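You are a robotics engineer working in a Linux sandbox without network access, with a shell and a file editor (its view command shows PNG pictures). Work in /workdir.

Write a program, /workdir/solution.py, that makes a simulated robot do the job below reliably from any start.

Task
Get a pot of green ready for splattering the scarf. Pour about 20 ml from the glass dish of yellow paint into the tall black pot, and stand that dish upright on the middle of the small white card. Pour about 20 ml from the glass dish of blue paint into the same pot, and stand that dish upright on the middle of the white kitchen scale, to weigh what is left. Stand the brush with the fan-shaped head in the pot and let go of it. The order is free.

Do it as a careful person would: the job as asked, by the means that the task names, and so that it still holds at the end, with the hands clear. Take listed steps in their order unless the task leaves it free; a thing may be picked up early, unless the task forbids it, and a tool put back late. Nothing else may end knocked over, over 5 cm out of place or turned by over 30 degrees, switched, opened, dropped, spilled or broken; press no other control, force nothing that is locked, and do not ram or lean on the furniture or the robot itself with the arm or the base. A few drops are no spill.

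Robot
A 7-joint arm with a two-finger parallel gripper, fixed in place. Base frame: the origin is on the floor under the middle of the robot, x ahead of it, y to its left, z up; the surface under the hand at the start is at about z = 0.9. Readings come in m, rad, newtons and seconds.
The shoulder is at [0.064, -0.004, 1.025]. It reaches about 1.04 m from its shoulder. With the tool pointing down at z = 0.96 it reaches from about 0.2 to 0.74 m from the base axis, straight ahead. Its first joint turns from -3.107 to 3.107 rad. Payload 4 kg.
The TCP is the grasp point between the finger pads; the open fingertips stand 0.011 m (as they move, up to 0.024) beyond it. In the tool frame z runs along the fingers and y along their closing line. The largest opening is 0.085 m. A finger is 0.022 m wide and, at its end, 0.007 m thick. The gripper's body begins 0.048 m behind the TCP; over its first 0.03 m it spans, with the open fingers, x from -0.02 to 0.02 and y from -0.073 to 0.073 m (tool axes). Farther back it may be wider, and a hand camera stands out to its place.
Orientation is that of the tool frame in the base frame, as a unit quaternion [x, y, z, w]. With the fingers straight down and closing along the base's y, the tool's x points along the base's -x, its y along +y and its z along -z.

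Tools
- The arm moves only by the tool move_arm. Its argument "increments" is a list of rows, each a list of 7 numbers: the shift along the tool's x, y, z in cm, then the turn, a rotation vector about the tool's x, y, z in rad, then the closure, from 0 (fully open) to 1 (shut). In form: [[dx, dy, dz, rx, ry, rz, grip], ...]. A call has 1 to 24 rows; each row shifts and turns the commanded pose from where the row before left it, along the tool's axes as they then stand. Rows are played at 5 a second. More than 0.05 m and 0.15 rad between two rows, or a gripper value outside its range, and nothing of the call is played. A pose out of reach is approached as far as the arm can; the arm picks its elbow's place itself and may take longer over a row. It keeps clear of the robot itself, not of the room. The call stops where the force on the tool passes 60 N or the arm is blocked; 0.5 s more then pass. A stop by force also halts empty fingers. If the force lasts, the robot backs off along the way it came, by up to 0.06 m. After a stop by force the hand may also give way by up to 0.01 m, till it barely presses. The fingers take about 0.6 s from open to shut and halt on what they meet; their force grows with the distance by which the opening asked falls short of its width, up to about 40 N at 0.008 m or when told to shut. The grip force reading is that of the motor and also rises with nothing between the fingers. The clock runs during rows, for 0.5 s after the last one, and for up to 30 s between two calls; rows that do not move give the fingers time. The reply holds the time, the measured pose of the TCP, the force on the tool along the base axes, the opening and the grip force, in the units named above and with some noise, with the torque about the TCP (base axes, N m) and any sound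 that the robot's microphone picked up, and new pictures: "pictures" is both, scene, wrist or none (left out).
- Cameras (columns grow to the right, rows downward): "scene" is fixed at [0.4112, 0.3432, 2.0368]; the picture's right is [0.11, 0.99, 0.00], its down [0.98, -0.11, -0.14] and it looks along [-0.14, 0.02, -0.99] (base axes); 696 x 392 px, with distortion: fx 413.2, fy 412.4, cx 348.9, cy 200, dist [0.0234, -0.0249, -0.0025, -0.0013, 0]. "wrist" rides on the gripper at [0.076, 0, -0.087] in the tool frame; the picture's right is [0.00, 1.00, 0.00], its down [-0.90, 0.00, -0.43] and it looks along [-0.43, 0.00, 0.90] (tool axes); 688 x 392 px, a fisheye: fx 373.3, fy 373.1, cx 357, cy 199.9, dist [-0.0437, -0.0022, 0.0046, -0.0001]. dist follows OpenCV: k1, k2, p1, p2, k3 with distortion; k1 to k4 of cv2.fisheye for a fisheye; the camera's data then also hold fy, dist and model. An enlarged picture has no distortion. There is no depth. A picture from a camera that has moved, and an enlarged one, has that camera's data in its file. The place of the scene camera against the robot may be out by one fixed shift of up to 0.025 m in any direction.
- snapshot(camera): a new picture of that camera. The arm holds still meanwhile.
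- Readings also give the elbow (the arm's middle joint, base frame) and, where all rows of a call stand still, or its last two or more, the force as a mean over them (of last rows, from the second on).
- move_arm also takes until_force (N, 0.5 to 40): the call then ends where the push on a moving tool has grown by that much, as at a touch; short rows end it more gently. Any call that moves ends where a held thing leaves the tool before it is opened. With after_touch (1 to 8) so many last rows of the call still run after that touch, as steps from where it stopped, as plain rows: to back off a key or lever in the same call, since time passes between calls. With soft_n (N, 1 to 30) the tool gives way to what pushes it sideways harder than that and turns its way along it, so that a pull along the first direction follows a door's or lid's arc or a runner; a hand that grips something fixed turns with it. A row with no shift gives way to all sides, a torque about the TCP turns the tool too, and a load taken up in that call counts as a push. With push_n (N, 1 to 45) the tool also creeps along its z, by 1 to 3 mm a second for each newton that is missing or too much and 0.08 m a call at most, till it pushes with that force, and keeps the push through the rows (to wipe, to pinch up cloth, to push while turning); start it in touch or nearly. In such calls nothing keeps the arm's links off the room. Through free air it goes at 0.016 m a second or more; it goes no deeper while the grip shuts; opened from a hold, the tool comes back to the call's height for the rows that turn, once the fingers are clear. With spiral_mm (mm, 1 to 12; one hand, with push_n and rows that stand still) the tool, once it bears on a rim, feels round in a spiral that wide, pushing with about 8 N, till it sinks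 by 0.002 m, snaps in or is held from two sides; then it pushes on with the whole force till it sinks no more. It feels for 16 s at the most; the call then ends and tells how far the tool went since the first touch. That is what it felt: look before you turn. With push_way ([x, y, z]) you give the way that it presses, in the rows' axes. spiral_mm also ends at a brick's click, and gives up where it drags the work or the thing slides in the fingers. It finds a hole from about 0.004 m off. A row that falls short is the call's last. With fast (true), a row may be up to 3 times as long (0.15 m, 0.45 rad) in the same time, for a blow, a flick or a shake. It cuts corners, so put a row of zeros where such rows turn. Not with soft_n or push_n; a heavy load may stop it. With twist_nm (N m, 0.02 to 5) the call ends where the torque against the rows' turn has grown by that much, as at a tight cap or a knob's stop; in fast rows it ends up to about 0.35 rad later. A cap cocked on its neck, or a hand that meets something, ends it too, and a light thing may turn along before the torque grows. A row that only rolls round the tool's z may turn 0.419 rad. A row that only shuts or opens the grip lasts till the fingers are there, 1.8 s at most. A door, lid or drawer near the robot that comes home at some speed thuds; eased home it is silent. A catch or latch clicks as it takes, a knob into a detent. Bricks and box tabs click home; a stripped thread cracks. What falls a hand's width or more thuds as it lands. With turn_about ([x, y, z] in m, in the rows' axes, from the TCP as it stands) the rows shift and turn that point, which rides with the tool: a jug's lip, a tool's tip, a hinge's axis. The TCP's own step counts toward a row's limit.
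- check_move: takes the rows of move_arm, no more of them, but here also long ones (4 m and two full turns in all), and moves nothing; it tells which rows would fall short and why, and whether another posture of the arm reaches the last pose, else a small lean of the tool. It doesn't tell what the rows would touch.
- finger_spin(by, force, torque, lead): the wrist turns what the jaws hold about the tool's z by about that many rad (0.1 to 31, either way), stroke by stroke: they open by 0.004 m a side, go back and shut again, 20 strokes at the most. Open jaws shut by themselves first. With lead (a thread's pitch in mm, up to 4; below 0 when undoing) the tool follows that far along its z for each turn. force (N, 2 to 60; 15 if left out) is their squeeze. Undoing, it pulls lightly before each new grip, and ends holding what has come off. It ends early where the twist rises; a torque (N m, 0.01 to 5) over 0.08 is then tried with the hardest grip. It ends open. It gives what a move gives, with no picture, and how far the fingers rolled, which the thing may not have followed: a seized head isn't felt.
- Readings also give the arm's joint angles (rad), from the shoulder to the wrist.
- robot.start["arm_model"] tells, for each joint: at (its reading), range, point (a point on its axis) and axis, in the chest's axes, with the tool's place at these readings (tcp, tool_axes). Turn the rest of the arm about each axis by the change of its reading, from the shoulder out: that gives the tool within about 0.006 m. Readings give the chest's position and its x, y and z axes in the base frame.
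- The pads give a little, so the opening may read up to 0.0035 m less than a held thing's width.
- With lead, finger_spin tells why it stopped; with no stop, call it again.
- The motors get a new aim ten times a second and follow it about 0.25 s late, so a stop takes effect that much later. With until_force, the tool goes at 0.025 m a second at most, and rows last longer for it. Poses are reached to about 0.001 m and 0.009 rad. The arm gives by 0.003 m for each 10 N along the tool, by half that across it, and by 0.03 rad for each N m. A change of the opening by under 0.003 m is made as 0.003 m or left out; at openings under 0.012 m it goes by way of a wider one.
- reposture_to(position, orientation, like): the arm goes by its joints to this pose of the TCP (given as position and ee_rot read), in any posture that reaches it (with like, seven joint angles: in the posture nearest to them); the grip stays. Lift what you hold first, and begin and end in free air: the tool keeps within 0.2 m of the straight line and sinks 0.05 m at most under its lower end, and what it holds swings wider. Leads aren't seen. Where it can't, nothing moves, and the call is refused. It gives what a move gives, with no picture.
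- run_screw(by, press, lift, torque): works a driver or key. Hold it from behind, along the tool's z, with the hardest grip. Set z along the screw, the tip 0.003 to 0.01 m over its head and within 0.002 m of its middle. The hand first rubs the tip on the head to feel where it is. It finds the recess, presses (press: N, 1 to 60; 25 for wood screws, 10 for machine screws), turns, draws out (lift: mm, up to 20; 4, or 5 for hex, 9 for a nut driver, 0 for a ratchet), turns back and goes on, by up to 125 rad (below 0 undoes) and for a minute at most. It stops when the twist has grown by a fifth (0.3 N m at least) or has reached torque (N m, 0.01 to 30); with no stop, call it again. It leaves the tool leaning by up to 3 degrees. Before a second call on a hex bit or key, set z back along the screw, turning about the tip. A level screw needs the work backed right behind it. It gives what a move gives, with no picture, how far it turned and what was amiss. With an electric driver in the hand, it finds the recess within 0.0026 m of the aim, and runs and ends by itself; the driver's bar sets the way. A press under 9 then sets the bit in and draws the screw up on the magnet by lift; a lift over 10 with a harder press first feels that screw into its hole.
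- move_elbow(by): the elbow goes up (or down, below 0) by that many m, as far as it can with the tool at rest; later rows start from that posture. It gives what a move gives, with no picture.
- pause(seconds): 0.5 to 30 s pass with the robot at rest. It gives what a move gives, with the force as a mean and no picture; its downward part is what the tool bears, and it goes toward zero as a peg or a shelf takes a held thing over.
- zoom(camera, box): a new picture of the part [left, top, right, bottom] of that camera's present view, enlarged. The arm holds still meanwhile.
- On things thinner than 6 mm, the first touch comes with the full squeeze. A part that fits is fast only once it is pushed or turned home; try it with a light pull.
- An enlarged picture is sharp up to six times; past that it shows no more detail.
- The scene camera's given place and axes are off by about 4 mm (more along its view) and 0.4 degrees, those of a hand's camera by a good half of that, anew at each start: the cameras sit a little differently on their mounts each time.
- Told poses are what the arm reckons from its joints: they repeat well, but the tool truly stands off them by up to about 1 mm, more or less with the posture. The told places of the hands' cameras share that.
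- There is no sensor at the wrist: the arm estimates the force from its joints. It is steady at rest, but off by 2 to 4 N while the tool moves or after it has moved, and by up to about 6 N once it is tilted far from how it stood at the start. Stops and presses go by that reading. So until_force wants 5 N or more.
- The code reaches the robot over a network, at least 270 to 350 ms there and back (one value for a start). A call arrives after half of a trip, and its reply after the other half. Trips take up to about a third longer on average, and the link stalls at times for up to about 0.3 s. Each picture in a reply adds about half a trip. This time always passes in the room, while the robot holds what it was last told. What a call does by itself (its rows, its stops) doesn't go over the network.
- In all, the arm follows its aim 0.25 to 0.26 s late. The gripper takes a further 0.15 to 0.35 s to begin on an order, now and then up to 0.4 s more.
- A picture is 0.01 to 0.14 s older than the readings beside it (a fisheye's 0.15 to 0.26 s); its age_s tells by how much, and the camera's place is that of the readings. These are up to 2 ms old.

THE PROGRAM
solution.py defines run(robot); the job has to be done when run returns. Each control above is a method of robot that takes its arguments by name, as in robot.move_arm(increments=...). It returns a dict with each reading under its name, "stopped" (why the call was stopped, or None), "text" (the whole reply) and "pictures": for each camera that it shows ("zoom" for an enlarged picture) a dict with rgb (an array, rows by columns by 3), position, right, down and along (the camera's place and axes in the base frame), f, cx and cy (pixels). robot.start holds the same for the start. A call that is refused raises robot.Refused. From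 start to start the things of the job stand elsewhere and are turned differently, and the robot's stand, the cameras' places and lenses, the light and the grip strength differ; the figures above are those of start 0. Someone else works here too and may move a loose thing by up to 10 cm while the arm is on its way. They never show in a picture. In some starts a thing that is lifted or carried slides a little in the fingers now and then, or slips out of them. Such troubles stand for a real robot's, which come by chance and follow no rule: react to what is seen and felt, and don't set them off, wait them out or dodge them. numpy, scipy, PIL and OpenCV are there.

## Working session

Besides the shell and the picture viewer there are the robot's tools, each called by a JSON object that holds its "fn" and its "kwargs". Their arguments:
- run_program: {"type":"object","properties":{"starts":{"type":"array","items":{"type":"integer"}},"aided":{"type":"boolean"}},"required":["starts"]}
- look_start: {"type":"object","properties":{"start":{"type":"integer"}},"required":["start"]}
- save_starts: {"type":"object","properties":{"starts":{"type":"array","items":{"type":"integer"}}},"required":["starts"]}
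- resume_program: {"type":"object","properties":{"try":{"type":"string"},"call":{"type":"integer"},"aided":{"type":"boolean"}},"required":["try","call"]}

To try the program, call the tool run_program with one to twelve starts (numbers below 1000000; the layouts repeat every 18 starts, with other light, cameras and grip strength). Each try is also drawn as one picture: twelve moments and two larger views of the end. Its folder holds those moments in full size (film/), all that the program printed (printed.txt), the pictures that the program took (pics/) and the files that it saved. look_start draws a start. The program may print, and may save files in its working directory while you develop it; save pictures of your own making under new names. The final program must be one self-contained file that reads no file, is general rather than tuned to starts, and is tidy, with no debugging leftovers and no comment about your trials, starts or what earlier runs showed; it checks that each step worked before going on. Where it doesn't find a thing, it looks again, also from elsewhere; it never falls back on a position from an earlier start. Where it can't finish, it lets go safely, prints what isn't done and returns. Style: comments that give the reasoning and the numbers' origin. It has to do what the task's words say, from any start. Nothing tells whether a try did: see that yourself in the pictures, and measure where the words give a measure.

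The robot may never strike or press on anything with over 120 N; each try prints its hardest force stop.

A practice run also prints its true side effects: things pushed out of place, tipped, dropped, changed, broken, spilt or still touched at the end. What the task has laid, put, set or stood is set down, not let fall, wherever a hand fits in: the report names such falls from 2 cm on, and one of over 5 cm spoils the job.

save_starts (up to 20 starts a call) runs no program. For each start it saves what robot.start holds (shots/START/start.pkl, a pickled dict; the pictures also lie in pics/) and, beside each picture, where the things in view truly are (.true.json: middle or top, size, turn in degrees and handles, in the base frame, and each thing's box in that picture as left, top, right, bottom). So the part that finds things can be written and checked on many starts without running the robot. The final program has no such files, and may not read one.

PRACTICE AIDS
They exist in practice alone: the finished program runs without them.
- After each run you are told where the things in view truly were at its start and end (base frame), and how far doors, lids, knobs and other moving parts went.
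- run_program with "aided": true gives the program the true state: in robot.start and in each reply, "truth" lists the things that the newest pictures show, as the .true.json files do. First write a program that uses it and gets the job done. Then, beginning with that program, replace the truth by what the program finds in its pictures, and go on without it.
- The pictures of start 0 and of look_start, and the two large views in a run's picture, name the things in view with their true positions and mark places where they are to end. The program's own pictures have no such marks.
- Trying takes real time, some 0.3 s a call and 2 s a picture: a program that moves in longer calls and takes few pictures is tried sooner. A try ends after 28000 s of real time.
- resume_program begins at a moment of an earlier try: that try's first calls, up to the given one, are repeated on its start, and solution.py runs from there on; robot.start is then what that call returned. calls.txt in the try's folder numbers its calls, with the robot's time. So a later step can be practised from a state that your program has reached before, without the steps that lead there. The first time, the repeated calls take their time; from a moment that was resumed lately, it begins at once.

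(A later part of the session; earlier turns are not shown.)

```bash
cd /workdir/dev; cat a_head.py b_see.py
```

```text
"""Mix a pot of green: 20 ml of yellow, 20 ml of blue, then the fan brush.

Things are found in top-down views made from the cameras' pictures, and found
again just before they are used, as they may have been moved.  A dish is dosed
by its tilt: the paint's level tells how much it holds, and a dish held at a
given tilt runs down to a known rest.  The level is read again afterwards.

Lengths are in m and angles in rad, in the base frame, unless said otherwise.
The hand's attitude is given by `yaw`, the compass direction of its camera side
(tool x), and `lean`, by how much the fingers point towards that side.
"""
import cv2
import numpy as np
from scipy import ndimage
from scipy.optimize import least_squares
from scipy.spatial.transform import Rotation

UP = np.array([0.0, 0.0, 1.0])

# The things' sizes, as measured in the cameras' pictures.
TABLE_Z = 0.900
DISH_RADIUS, DISH_HEIGHT = 0.0345, 0.036
RING_RADIUS = 0.0328          # the dark line that shows on the glass rim
BORE_RADIUS, BORE_DEPTH = 0.0301, 0.0296      # the dish's inside
POT_RADIUS, POT_TOP, POT_FLOOR = 0.040, TABLE_Z + 0.125, TABLE_Z + 0.008
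CARD_SIZE, CARD_TOP = (0.127, 0.089), TABLE_Z + 0.001
SCALE_SIZE, SCALE_TOP = (0.220, 0.170), TABLE_Z + 0.018
PAN_SHIFT = 0.018             # the display takes one end, so the pan lies off centre
BRUSH_LENGTH, BRUSH_Z = 0.189, TABLE_Z + 0.004

# The arm, from the task's text and its model.
SHOULDER = np.array([0.064, 0.0, 1.025])
HAND_LENGTH = 0.310           # from the wrist's bend to the TCP


class Trouble(Exception):
    """A step did not work out; it may when it is begun anew."""


class Lost(Trouble):
    """A thing was not found, even by a search."""


def heading(yaw):
    return np.array([np.cos(yaw), np.sin(yaw), 0.0])


def outward(point):
    """The compass direction from the shoulder to a point."""
    return np.arctan2(point[1] - SHOULDER[1], point[0] - SHOULDER[0])


def wrap(angle):
    return (angle + np.pi) % (2 * np.pi) - np.pi


def at_height(point, z):
    return np.array([point[0], point[1], z])


def apart(a, b):
    """The distance of two points as seen from above."""
    return float(np.hypot(a[0] - b[0], a[1] - b[1]))


def ramp(value, zero, one):
    """A soft threshold: 0 at `zero`, 1 at `one`."""
    return np.clip((value - zero) / (one - zero), 0.0, 1.0)


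def tool_axes(yaw, lean):
    """The tool's x, y and z axes as the columns of a matrix."""
    ahead = heading(yaw)
    x = ahead * np.cos(lean) + UP * np.sin(lean)
    z = ahead * np.sin(lean) - UP * np.cos(lean)
    return np.column_stack([x, np.cross(z, x), z])


# ------------------------------------------------------------------ seeing

class Picture:
    """A camera's picture that can be asked for the colour at points in the room."""

    def __init__(self, data, reading, on_hand, load=None, side_error=0.0):
        self.data, self.on_hand, self.load = data, on_hand, load
        self.rgb = np.asarray(data["rgb"], np.float32)
        self.tcp = np.asarray(reading["position"], float)
        self.axes = Rotation.from_quat(reading["ee_rot"]).as_matrix()
        self.eye = np.asarray(data["position"], float) - on_hand * side_error * self.axes[:, 1]
        self.elbow = np.asarray(reading["elbow"], float)
        self.opening = reading["opening"]

    def pixels(self, points):
        """Columns and rows of points, by OpenCV's lens models."""
        cam = self.data
        x, y, z = ((points - self.eye) @ np.asarray(cam[k]) for k in ("right", "down", "along"))
        k = cam.get("dist")
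        if k is not None and cam.get("model") == "fisheye":
            r = np.hypot(x, y) + 1e-9
            t = np.arctan2(r, z)
            gain = t * np.polyval([k[3], k[2], k[1], k[0], 1.0], t * t) / r
            a, b = x * gain, y * gain
        else:
            z = np.maximum(z, 1e-3)
            a, b = x / z, y / z
            if k is not None:
                r2 = np.minimum(a * a + b * b, 2.0)   # the polynomial folds back far outside
                gain = np.polyval([k[4], k[1], k[0], 1.0], r2)
                a, b = (a * gain + 2 * k[2] * a * b + k[3] * (r2 + 2 * a * a),
                        b * gain + 2 * k[3] * a * b + k[2] * (r2 + 2 * b * b))
        return cam["cx"] + cam["f"] * a, cam["cy"] + cam.get("fy", cam["f"]) * b

    def colours(self, points):
        """The colours at a grid of points, and whether each lies inside the picture."""
        u, v = self.pixels(points)
        rows, columns = self.rgb.shape[:2]
        inside = (u >= 1) & (u <= columns - 2) & (v >= 1) & (v <= rows - 2)
        rgb = cv2.remap(self.rgb, u.astype(np.float32), v.astype(np.float32),
                        cv2.INTER_LINEAR, borderMode=cv2.BORDER_REPLICATE)
        return rgb, inside

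    def hidden(self, points):
        """Which points the robot itself, or what it holds, keeps from this camera."""
        rays = points - self.eye
        rays /= np.linalg.norm(rays, axis=-1, keepdims=True)

        def passes(centre, radius):
            to_centre = centre - self.eye
            return to_centre @ to_centre - (rays @ to_centre) ** 2 < radius ** 2

        if not self.on_hand:
            wrist = self.tcp - HAND_LENGTH * self.axes[:, 2]
            links = ((self.tcp - 0.04 * self.axes[:, 2], wrist, 0.07),
                     (wrist, self.elbow, 0.05), (self.elbow, SHOULDER, 0.05))
            return np.any([passes(a + (b - a) * s, radius) for a, b, radius in links
                           for s in np.linspace(0, 1, 8)], axis=0)
        # The fingers fill the view below their tips, but for the gap between them.
        eye, way = (self.eye - self.tcp) @ self.axes, rays @ self.axes
        x_at_tips = eye[0] + way[..., 0] * (0.026 - eye[2]) / np.maximum(way[..., 2], 1e-3)
        y_at_pads = np.abs(way[..., 1]) * (eye[0] + 0.012) / np.maximum(-way[..., 0], 1e-3)
        half_gap = 0.0 if self.load else self.opening / 2 - 0.006
        hidden = (x_at_tips < 0.018) & (y_at_pads >= half_gap) & (y_at_pads < 0.12)
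        if self.load == "dish":
            hidden |= passes(self.tcp - 0.010 * UP, 0.041)
        elif self.load == "brush":
            hidden |= np.abs(way[..., 1]) < 0.075     # 1 cm a side at the handle's distance
        return hidden | (rays[..., 2] > -0.45)        # grazing views are too smeared to use

    def paper(self):
        """The colour of the table's brown paper, which all other colours are judged against."""
        pixels = self.rgb[::3, ::3].reshape(-1, 3)
        tint = -np.diff(np.log(pixels + 4), axis=1)
        brown = np.all((tint > 0.1) & (tint < 0.55), axis=1) & (pixels[:, 1] > 45)
        return np.median(pixels[brown], axis=0) if brown.sum() > 50 else pixels.mean(axis=0)


def side_error(picture):
    """How far along the closing line the hand's camera sees things off their place.

    A dish leaves the open fingers only 8 mm a side, and the camera's mount may
    take half of that.  The fingers truly mirror each other about the TCP.
    """
    step = 0.0002
    y, z = np.meshgrid(np.arange(-400, 401) * step, np.arange(-0.03, 0.006, 0.001))
    finger_sides = np.stack([np.full_like(y, 0.011), y, z], axis=-1)
    rgb, _ = picture.colours(picture.tcp + finger_sides @ picture.axes.T)
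    edges = np.tanh(20 * ndimage.gaussian_filter1d(np.log(rgb.mean(-1) + 15), 2, axis=1, order=1))
    shift = max(range(-60, 61), key=lambda n: -np.sum(edges * np.roll(edges[:, ::-1], n, axis=1)))
    return shift * step / 2


def paint_index(rgb, colour):
    """Near 0 for paper, white and grey in any light; about 1 or more for this paint."""
    r, g, b = np.moveaxis(np.log(rgb + 8), -1, 0)
    return 2 * g - b - r if colour == "yellow" else b - r


class TopView:
    """What a picture shows of a level plane within the arm's reach, as a map."""

    STEP = 0.0025             # about the scene camera's pixel on the table

    def __init__(self, picture, z, reach=0.85):
        coarse = self.grid(np.arange(-0.3, 0.9, 0.02), np.arange(-0.9, 0.9, 0.02), z)
        shown = coarse[picture.colours(coarse)[1] & ~picture.hidden(coarse)]
        low, high = (shown.min(0), shown.max(0)) if len(shown) else (coarse[0, 0],) * 2
        self.points = self.grid(*(np.arange(low[i] - 0.06, high[i] + 0.06, self.STEP)
                                  for i in (0, 1)), z)
        self.rgb, inside = picture.colours(self.points)
        self.seen = (inside & ~picture.hidden(self.points)).astype(np.float32)
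        self.paper = picture.paper()
        self.bright = self.rgb / self.paper
        # How far a colour's tint has come on the way from grey (0) to the paper's (1).
        tint = -np.diff(np.log(self.rgb + 4), axis=-1)
        paper_tint = -np.diff(np.log(self.paper + 4))
        brown = tint @ paper_tint / (paper_tint @ paper_tint + 1e-6)
        self.white = ramp(brown, 0.7, 0.4) * ramp(self.bright[..., 2], 1.0, 1.35)
        on_paper = (np.abs(brown - 1.1) < 0.5) * self.seen
        window = (int(0.3 / self.STEP),) * 2
        on_table = cv2.blur(on_paper, window) > 0.25 * cv2.blur(self.seen, window)
        radius = np.hypot(self.points[..., 0], self.points[..., 1])
        self.allowed = on_table & (radius > 0.25) & (radius < reach)

    @staticmethod
    def grid(xs, ys, z):
        return np.stack([*np.meshgrid(xs, ys), np.full((len(ys), len(xs)), z)], axis=-1)

    def offsets(self, size, yaw=0.0):
        """A pattern's cells, as distances from its middle along and across `yaw`."""
        n = int(size / self.STEP) + 1
        x, y = np.meshgrid(*[np.arange(-n, n + 1) * self.STEP] * 2)
        return x * np.cos(yaw) + y * np.sin(yaw), y * np.cos(yaw) - x * np.sin(yaw)

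    def mean(self, values, cells, unseen):
        """The mean of `values` under a pattern, at each place; unseen cells count `unseen`."""
        filled = ((values - unseen) * self.seen).astype(np.float32)
        weights = cells.astype(np.float32) / cells.sum()
        return cv2.filter2D(filled, -1, weights, borderType=cv2.BORDER_CONSTANT) + unseen

    def contrast(self, values, inner, outer):
        """1 where `values` fill the inner cells and none of the outer; unseen parts give 0.3."""
        return self.mean(values, inner, 0.65) - self.mean(values, outer, 0.35)

    def peak(self, score):
        """The best score and its place: the middle of its plateau."""
        score = np.where(self.allowed, score, -1.0)
        best = np.unravel_index(score.argmax(), score.shape)
        labels, _ = ndimage.label(score > score[best] - 0.04)
        return float(score[best]), self.points[labels == labels[best]].mean(axis=0)


class Place:
    """Where a thing is; `yaw` is the direction of its length, if it has one."""

    def __init__(self, point, yaw=0.0, score=0.0):
        self.point, self.yaw, self.score = np.asarray(point, float), yaw, score

    def offsets(self, points):
        """The distances of points from the thing's middle, along it and across it."""
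        return [(points - self.point) @ heading(self.yaw + turn) for turn in (0.0, np.pi / 2)]

    def strip(self, along, across):
        """The grid of points at these distances."""
        return (self.point + along[:, None, None] * heading(self.yaw)
                + across[None, :, None] * heading(self.yaw + np.pi / 2))


def find_dish(picture, colour, floor=TABLE_Z):
    """A disc of paint as wide as a dish's bore, about 2 cm above what the dish stands on."""
    view = TopView(picture, floor + 0.02)
    radius = np.hypot(*view.offsets(0.055))
    paint = ramp(paint_index(view.rgb, colour), 0.35, 0.6) * (view.bright.max(-1) > 0.7)
    score, point = view.peak(view.contrast(paint, radius < 0.030, np.abs(radius - 0.048) < 0.005))
    return Place(point, score=score) if score > 0.6 else None


def find_pot(picture):
    """The pot's dark mouth.  Its glossy outside mirrors the table and is of no use."""
    view = TopView(picture, POT_TOP, reach=0.78)
    radius = np.hypot(*view.offsets(0.055))
    dark = ramp(view.bright[..., ::2].mean(-1), 0.55, 0.35)    # not green, which the paint gives
    score, point = view.peak(view.contrast(dark, radius < 0.036, np.abs(radius - 0.046) < 0.005))
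    return Place(point, score=score) if score > 0.52 else None


def beyond_outline(along, across, size):
    return np.maximum(np.abs(along) - size[0] / 2, np.abs(across) - size[1] / 2)


def find_white_rectangle(view, size):
    """Only a band along the outline counts, so a thing standing in the middle does no harm."""
    found = []
    for yaw in np.radians(np.arange(0, 180, 5)):
        beyond = beyond_outline(*view.offsets(np.hypot(*size) / 2 + 0.015, yaw), size)
        score, point = view.peak(view.contrast(view.white, np.abs(beyond + 0.006) < 0.005,
                                               np.abs(beyond - 0.007) < 0.006))
        found.append(Place(point, yaw, score))
    best = max(found, key=lambda place: place.score)
    return best if best.score > 0.62 else None


def find_card(picture):
    return find_white_rectangle(TopView(picture, CARD_TOP), CARD_SIZE)


def find_scale(picture):
    """The scale's body; `yaw` points from its display to its pan."""
    view = TopView(picture, SCALE_TOP)
    scale = find_white_rectangle(view, SCALE_SIZE)
    if scale is None:
        return None
    along, across = scale.offsets(view.points)
    marked = {}
    for side in (1, -1):
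        end = (np.abs(side * along - 0.085) < 0.015) & (np.abs(across) < 0.068)
        if view.seen[end].mean() > 0.9:
            red = view.rgb[end][:, 0]
            marked[side] = np.mean(red < 0.85 * np.percentile(red, 70))
    # Display and button cover a third of their end, the maker's name a twentieth of the other.
    if len(marked) == 2:
        display = max(marked, key=marked.get)
    elif marked:
        (side, share), = marked.items()
        display = side if share > 0.18 else -side
    else:
        display = -np.sign(np.cos(scale.yaw - outward(scale.point)))   # facing its user
    scale.yaw += np.pi * (display > 0)
    return scale


def find_brush(picture):
    """The brush's middle; `yaw` points from its tail to its head."""
    view = TopView(picture, BRUSH_Z)
    # The handle is a thin ridge in the blue channel, which the brown paper is poor in.
    blue = np.log(view.rgb[..., 2] + 8)
    ridge = ramp(blue - cv2.morphologyEx(blue, cv2.MORPH_OPEN, np.ones((7, 7))), 0.1, 0.45)
    found = []
    for yaw in np.radians(np.arange(0, 180, 4)):
        along, across = view.offsets(0.075, yaw)
        beside = view.mean(np.maximum(view.white, ridge),
                           (np.abs(along) < 0.07) & (np.abs(np.abs(across) - 0.012) < 0.004), 0.35)
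        score, point = view.peak(view.mean(ridge, (np.abs(along) < 0.07) & (np.abs(across) < 0.002),
                                           0.3) - beside)
        found.append(Place(point, yaw, score))
    brush = max(found, key=lambda place: place.score)
    return trace_brush(picture, brush) if brush.score > 0.45 else None


def trace_brush(picture, brush):
    """Lay the line exactly on the handle, then tell the head from the tail."""
    along, across = np.arange(-0.15, 0.15, 0.001), np.arange(-0.016, 0.0161, 0.0005)
    middle = np.abs(across) < 0.008
    for _ in range(3):
        points = brush.strip(along, across)
        rgb, inside = picture.colours(points)
        seen = inside & ~picture.hidden(points)
        blue = np.log(rgb[..., 2] + 8)
        ground = np.maximum(blue[:, :8].mean(1), blue[:, -8:].mean(1))
        handle = ramp(blue - ground[:, None], 0.15, 0.45) * seen * middle
        weight = handle.sum(1) * (np.abs(along) < 0.06)
        if np.count_nonzero(weight) < 30:
            return None
        slope, shift = np.polyfit(along, handle @ across / (handle.sum(1) + 1e-6), 1, w=weight)
        brush = Place(brush.point + shift * heading(brush.yaw + np.pi / 2),
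                      brush.yaw + np.arctan(slope))
    white = handle.max(1)
    # Bristles are yellower than paper or floor by 0.06 to 0.13 of the paint's index.
    yellow = paint_index(rgb, "yellow") - np.median(paint_index(rgb, "yellow")[seen])
    bristles = ramp((yellow * seen)[:, np.abs(across) < 0.01].mean(1), 0.02, 0.08)

    def between(values, way, tail, near, far):
        from_tail = (along - tail) * way
        return values[(from_tail >= near) & (from_tail < far)].mean()

    # From the tail: nothing before it, 14 cm of white, a metal ferrule, 2 cm of tan bristles.
    fit, way, tail = max(
        (between(white, way, tail, 0, 0.14) + between(white, way, tail, 0, 0.01) / 2
         - between(white, way, tail, -0.01, 0) / 2 - between(white, way, tail, 0.172, 0.187) / 2
         + between(bristles, way, tail, 0.172, 0.187), way, tail)
        for way in (1, -1) for tail in -way * np.arange(0.04, 0.125, 0.001))
    # The scene camera is too far off to show bristles; it only says where to look.
    if picture.on_hand and between(bristles, way, tail, 0.172, 0.187) < 0.25:
        return None
    return Place(brush.point + (tail + way * BRUSH_LENGTH / 2) * heading(brush.yaw),
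                 brush.yaw + np.pi * (way < 0), fit)


def outline_in_place(picture, place, size):
    """From close above: does what shows of a white rectangle's outline lie where it lay?"""
    view = TopView(picture, place.point[2])
    beyond = beyond_outline(*place.offsets(view.points), size)
    inner, outer = (view.white[(np.abs(beyond - gap) < 0.004) & (view.seen > 0)]
                    for gap in (-0.010, 0.010))
    return min(inner.size, outer.size) == 0 or inner.mean() - outer.mean() > 0.5


def tail_in_place(picture, brush):
    """From close above: does the white handle still begin where it began?"""
    from_tail, across = np.arange(-0.02, 0.08, 0.001), np.arange(-0.011, 0.0111, 0.001)
    blue = picture.colours(brush.strip(from_tail - BRUSH_LENGTH / 2, across))[0][..., 2]
    handle = blue[:, 4:-4].max(1) > 1.3 * np.maximum(blue[:, 0], blue[:, -1])
    return handle[from_tail > 0.008].mean() > 0.8 and handle[from_tail < -0.008].mean() < 0.5


def wall_hides_handle(picture, pot):
    """Seen from the side, the pot's dark wall lies in front of a brush that is inside."""
    facing = np.arctan2(*(picture.eye - pot.point)[1::-1])
    wall = np.array([[pot.point + POT_RADIUS * heading(facing + angle) - down * UP
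                      for angle in np.linspace(-0.5, 0.5, 41)] for down in (0.008, 0.012, 0.016)])
    # The wall is far darker than the table, the white handle brighter.
    return np.percentile(picture.colours(wall)[0].mean(-1), 95) < np.median(picture.rgb)


def handle_in_mouth(picture, pot):
    """Seen from above, a standing brush's white handle crosses the pot's dark mouth."""
    view = TopView(picture, POT_TOP)
    mouth = np.linalg.norm(view.points - pot.point, axis=-1) < POT_RADIUS - 0.008
    return np.sum(view.bright[mouth][:, 2] > 0.9) >= 8      # 1 cm of handle


FINDERS = {"yellow": lambda picture: find_dish(picture, "yellow"),
           "blue": lambda picture: find_dish(picture, "blue"),
           "pot": find_pot, "card": find_card, "scale": find_scale, "brush": find_brush}
```

```bash
cd /workdir/dev; cat c_gauge.py d_arm.py
```

```text
# ---------------------------------------------------------- gauging a dish

class Rim:
    """A dish's rim: its middle, and its pitch (above 0: the side towards `yaw` hangs low)."""

    def __init__(self, centre, yaw, pitch=0.0):
        self.centre, self.yaw, self.pitch = np.asarray(centre, float), yaw, pitch
        self.left = heading(yaw + np.pi / 2)
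        self.ahead = heading(yaw) * np.cos(pitch) - UP * np.sin(pitch)
        self.axis = np.cross(self.ahead, self.left)

    def spokes(self, angles):
        return np.outer(np.cos(angles), self.ahead) + np.outer(np.sin(angles), self.left)


def fit_rim(picture, guess, free_pitch=False):
    """Fit the dark ring on the rim; its known radius gives the distance too.

    Returns how many of 120 spokes bear the fit out, and the rim.
    """
    angles = np.linspace(0, 2 * np.pi, 120, endpoint=False)
    step = 0.0001

    def ring_response(rim, radii):
        points = rim.centre + rim.spokes(angles)[:, None] * radii[None, :, None]
        rgb, inside = picture.colours(points)
        light = ndimage.gaussian_filter1d(np.log(rgb.max(-1) + 15), 3, axis=1)
        flanks = np.minimum(np.roll(light, 13, 1), np.roll(light, -13, 1))   # ring: 1.6 mm wide
        return points, np.clip(flanks - light, 0, 0.6) * inside

    # First the circle, shifted and scaled, that gathers the most of the ring.
    rim = guess
    for grain in (0.0009, 0.0003):
        radii = RING_RADIUS + np.arange(-25 * grain, 25 * grain, step)
        response = ndimage.gaussian_filter1d(ring_response(rim, radii)[1], 0.6 * grain / step, axis=1)
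        grid = np.arange(-10, 11) * grain
        shifts = np.stack(np.meshgrid(grid, grid, grid / 2), axis=-1).reshape(-1, 3)
        circles = RING_RADIUS + shifts @ [np.cos(angles), np.sin(angles), np.ones_like(angles)]
        cells = np.clip(np.rint((circles - radii[0]) / step).astype(int), 0, len(radii) - 1)
        dx, dy, dr = shifts[response[np.arange(len(angles)), cells].sum(1).argmax()]
        apparent = rim.centre + dx * rim.ahead + dy * rim.left
        rim = Rim(picture.eye + (apparent - picture.eye) * RING_RADIUS / (RING_RADIUS + dr),
                  rim.yaw, rim.pitch)
    # Then the pose that puts the ring's point on each spoke at the ring's radius.
    for _ in range(3):
        points, response = ring_response(rim, RING_RADIUS + np.arange(-28, 29) * step)
        weights = response[:, 13:-13] ** 2
        clear = weights.max(1) > 0.2 ** 2
        if clear.sum() < 30:
            return 0, guess
        found = np.einsum("ij,ijk->ik", weights[clear], points[clear, 13:-13])
        rays = found / weights[clear].sum(1, keepdims=True) - picture.eye

        def posed(x):
            return Rim(x[:3], guess.yaw, x[3] if free_pitch else guess.pitch)

        def misses(x):
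            pose = posed(x)
            depth = (pose.centre - picture.eye) @ pose.axis / (rays @ pose.axis)
            hits = picture.eye + rays * depth[:, None]
            return np.linalg.norm(hits - pose.centre, axis=1) - RING_RADIUS

        fit = least_squares(misses, [*rim.centre, rim.pitch], loss="cauchy", f_scale=0.00015,
                            x_scale=[1, 1, 1, 30])
        rim = posed(fit.x)
    return int(np.sum(np.abs(fit.fun) < 0.0004)), rim


def paint_depth(picture, rim, colour):
    """How far the paint lies below the middle of the rim, read off the far wall.

    Paint that has wetted the wall stays there as a streaky film with half the
    colour at most, so the level is where the colour comes to its full strength.
    """
    wall = rim.centre + BORE_RADIUS * rim.spokes(np.radians(np.arange(120, 241, 1.0)))
    depths = np.arange(0.004, 0.034, 0.0001)
    down = (wall[:, 2, None] - rim.centre[2] + depths) / rim.axis[2]
    rgb, inside = picture.colours(wall[:, None] - down[..., None] * rim.axis)
    paint = np.percentile(paint_index(rgb, colour) * inside, 35, axis=0)
    if paint.max() < 0.75:
        return None           # too little is left to cover the floor
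    return float(depths[np.argmax(paint > 0.68 * paint.max())])


def tilt_for(depth):
    """The tilt at which a dish runs down so far that, upright again, its paint lies at `depth`.

    What stays is the wedge under a level plane; the flow stops with that plane
    2.2 mm over the lip, as weighing a dish after tilts of 30 to 49 degrees gives.
    """
    tilts = np.radians(np.arange(5.0, 76.0))
    from_lip = np.linspace(0, 2 * BORE_RADIUS, 121)
    widths = np.sqrt(np.abs(from_lip * (2 * BORE_RADIUS - from_lip)))
    heights = np.maximum(BORE_DEPTH + 0.0022 - np.outer(np.tan(tilts), from_lip), 0)
    return float(np.interp(depth, BORE_DEPTH - np.average(heights, axis=1, weights=widths), tilts))


# ------------------------------------------------------------------ moving

class Pose:
    """An attitude of the hand, with the tool point `pivot` put at `point`."""

    def __init__(self, point, yaw, lean, roll=0.0, pivot=(0.0, 0.0, 0.0)):
        self.point, self.pivot = np.asarray(point, float), np.asarray(pivot, float)
        self.yaw, self.lean, self.roll = yaw, lean, roll
        self.axes = Rotation.from_rotvec(roll * heading(yaw)).as_matrix() @ tool_axes(yaw, lean)
        self.tcp = self.point - self.axes @ self.pivot

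    @classmethod
    def of(cls, point, axes, near_yaw, pivot=(0.0, 0.0, 0.0)):
        """Yaw is counted on past a half turn, as the last joint cannot go round and round."""
        yaw = near_yaw + wrap(np.arctan2(axes[0, 1], -axes[1, 1]) - near_yaw)
        return cls(point, yaw, np.arctan2(axes[2, 0], -axes[2, 2]), -np.arcsin(axes[2, 1]), pivot)

    def where(self, tool_point):
        return self.tcp + np.asarray(tool_point) @ self.axes.T

    def moved(self, shift):
        return Pose(self.point + shift, self.yaw, self.lean, self.roll, self.pivot)

    def at(self, z):
        return self.moved((z - self.point[2]) * UP)

    def near(self, other, distance):
        """A turn counts by what it makes at 15 cm, the length of a held brush."""
        askew = Rotation.from_matrix(self.axes.T @ other.axes).magnitude()
        return max(np.linalg.norm(self.tcp - other.tcp), 0.15 * askew) < distance

    def towards(self, goal, shares):
        """Poses on the way to `goal`.  Its pivot swings round the shoulder, clear of the robot."""
        def polar(pose):
            point = pose.where(goal.pivot)
            return np.array([outward(point), apart(point, SHOULDER), point[2],
                             pose.yaw, pose.lean, pose.roll])

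        start, change = polar(self), polar(goal) - polar(self)
        return [Pose(at_height(SHOULDER + radius * heading(azimuth), z), *angles, goal.pivot)
                for azimuth, radius, z, *angles in start + np.outer(shares, change)]


class Arm:
    """The robot's controls in terms of poses, with every move and every hold checked."""

    # The opening on a dish and on the brush's handle, with the pads' give.
    OPENINGS = {"dish": (0.058, 0.073), "brush": (0.0025, 0.012)}

    def __init__(self, robot):
        self.robot, self.grip, self.load = robot, 0.0, None
        start = robot.start
        self.take(start, outward(start["position"]) + start["joint angles"][6])
        self.side_error = side_error(Picture(start["pictures"]["wrist"], start, True))

    def take(self, reading, near_yaw):
        self.reading = reading
        axes = Rotation.from_quat(reading["ee_rot"]).as_matrix()
        self.pose = Pose.of(reading["position"], axes, near_yaw)

    def call(self, control, **arguments):
        try:
            return getattr(self.robot, control)(**arguments)
        except self.robot.Refused as refusal:
            raise Trouble(f"{control} was refused: {refusal}") from None

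    def fits(self, load):
        least, most = self.OPENINGS[load]
        return least < self.reading["opening"] < most

    def check_hold(self):
        gone = "left the tool" in (self.reading["stopped"] or "")
        if self.load and (gone or not self.fits(self.load)):
            load, self.load = self.load, None
            raise Trouble(f"the {load} has slipped out of the fingers")

    def rows(self, poses):
        return [[*map(float, (b.tcp - a.tcp) @ a.axes * 100),
                 *map(float, Rotation.from_matrix(a.axes.T @ b.axes).as_rotvec()), self.grip]
                for a, b in zip([self.pose, *poses], poses)]

    def can_follow(self, goals):
        shares = np.linspace(0, 1, min(24 // len(goals), 6) + 1)[1:]
        poses = [pose for a, b in zip([self.pose, *goals], goals) for pose in a.towards(b, shares)]
        return "fall short" not in self.call("check_move", increments=self.rows(poses))["text"]

    def glide(self, goal, speed, spin, **options):
        """Go to `goal`, easing in and out so that paint doesn't slosh; tell why it stopped."""
        start = self.pose
        steps = np.array(self.rows(start.towards(goal, np.arange(1, 17) / 16)))
        seconds = 16 * np.pi / 2 * max(np.linalg.norm(steps[:, :3], axis=1).max() / 100 / speed,
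                                       np.linalg.norm(steps[:, 3:6], axis=1).max() / spin)
        rows = max(int(np.ceil(5 * seconds)), 3)
        calls = int(np.ceil(rows / 24))       # the arm rests between calls, so each one is eased
        eased = (1 - np.cos(np.linspace(0, np.pi, int(np.ceil(rows / calls)) + 1)[1:])) / 2
        for done in range(calls):
            poses = start.towards(goal, (done + eased) / calls)
            self.take(self.call("move_arm", increments=self.rows(poses), pictures="none", **options),
                      poses[len(poses) // 2].yaw)
            self.check_hold()
            if self.reading["stopped"] or not self.pose.near(poses[-1], 0.02):
                break
        return self.reading["stopped"]

    def move(self, goal, speed=0.22, spin=0.65):
        """A move through free air.  The top speeds lie just under the limits of a row."""
        for _ in range(3):            # an arm that fell short may get there with its elbow elsewhere
            stopped = self.glide(goal, speed, spin)
            if stopped:
                raise Trouble(stopped)
            if self.pose.near(goal, 0.003):
                return
        raise Trouble("the arm does not get to its pose")

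    def feel(self, goal, speed=0.012):
        """Creep towards `goal`; tell whether something was in the way.

        The force reading swings by up to 4 N either way in motion, so 9 N is
        asked for, and a touch counts only if a second push gets no farther.
        """
        for push in range(8):
            before = self.pose.tcp
            stopped = self.glide(goal, speed, 0.2, until_force=9)
            if stopped and push and np.linalg.norm(self.pose.tcp - before) < 0.002:
                return True
            if not stopped and self.pose.near(goal, 0.004):
                return False
        raise Trouble("the arm does not get to its pose")

    def fingers(self, grip):
        self.grip, self.load = grip, None
        rows = [[0.0] * 6 + [grip]] * 3
        self.take(self.call("move_arm", increments=rows, pictures="none"), self.pose.yaw)

    def grasp(self, load):
        """Shut the fingers; if they hold anything but `load`, open them as they were."""
        before = self.grip
        self.fingers(1.0)
        if not self.fits(load):
            self.fingers(before)
            raise Trouble(f"the fingers missed the {load}")
        self.load = load

    def wait(self, seconds):
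        self.take(self.call("pause", seconds=seconds), self.pose.yaw)
        self.check_hold()

    def unwind(self, goal):
        """Go by the joints to the posture with the elbow up and the last joint at mid range."""
        like = [float(outward(goal.tcp)), 0.4, 0.0, 1.2, 0.0, 1.2, 0.0]
        orientation = Rotation.from_matrix(goal.axes).as_quat()
        self.take(self.call("reposture_to", position=goal.tcp.tolist(),
                            orientation=orientation.tolist(), like=like), goal.yaw)

    def picture(self, camera, box=None):
        reply = (self.call("zoom", camera=camera, box=box) if box
                 else self.call("snapshot", camera=camera))
        return Picture(reply["pictures"]["zoom" if box else camera], self.reading,
                       camera == "wrist", self.load, self.side_error)
```

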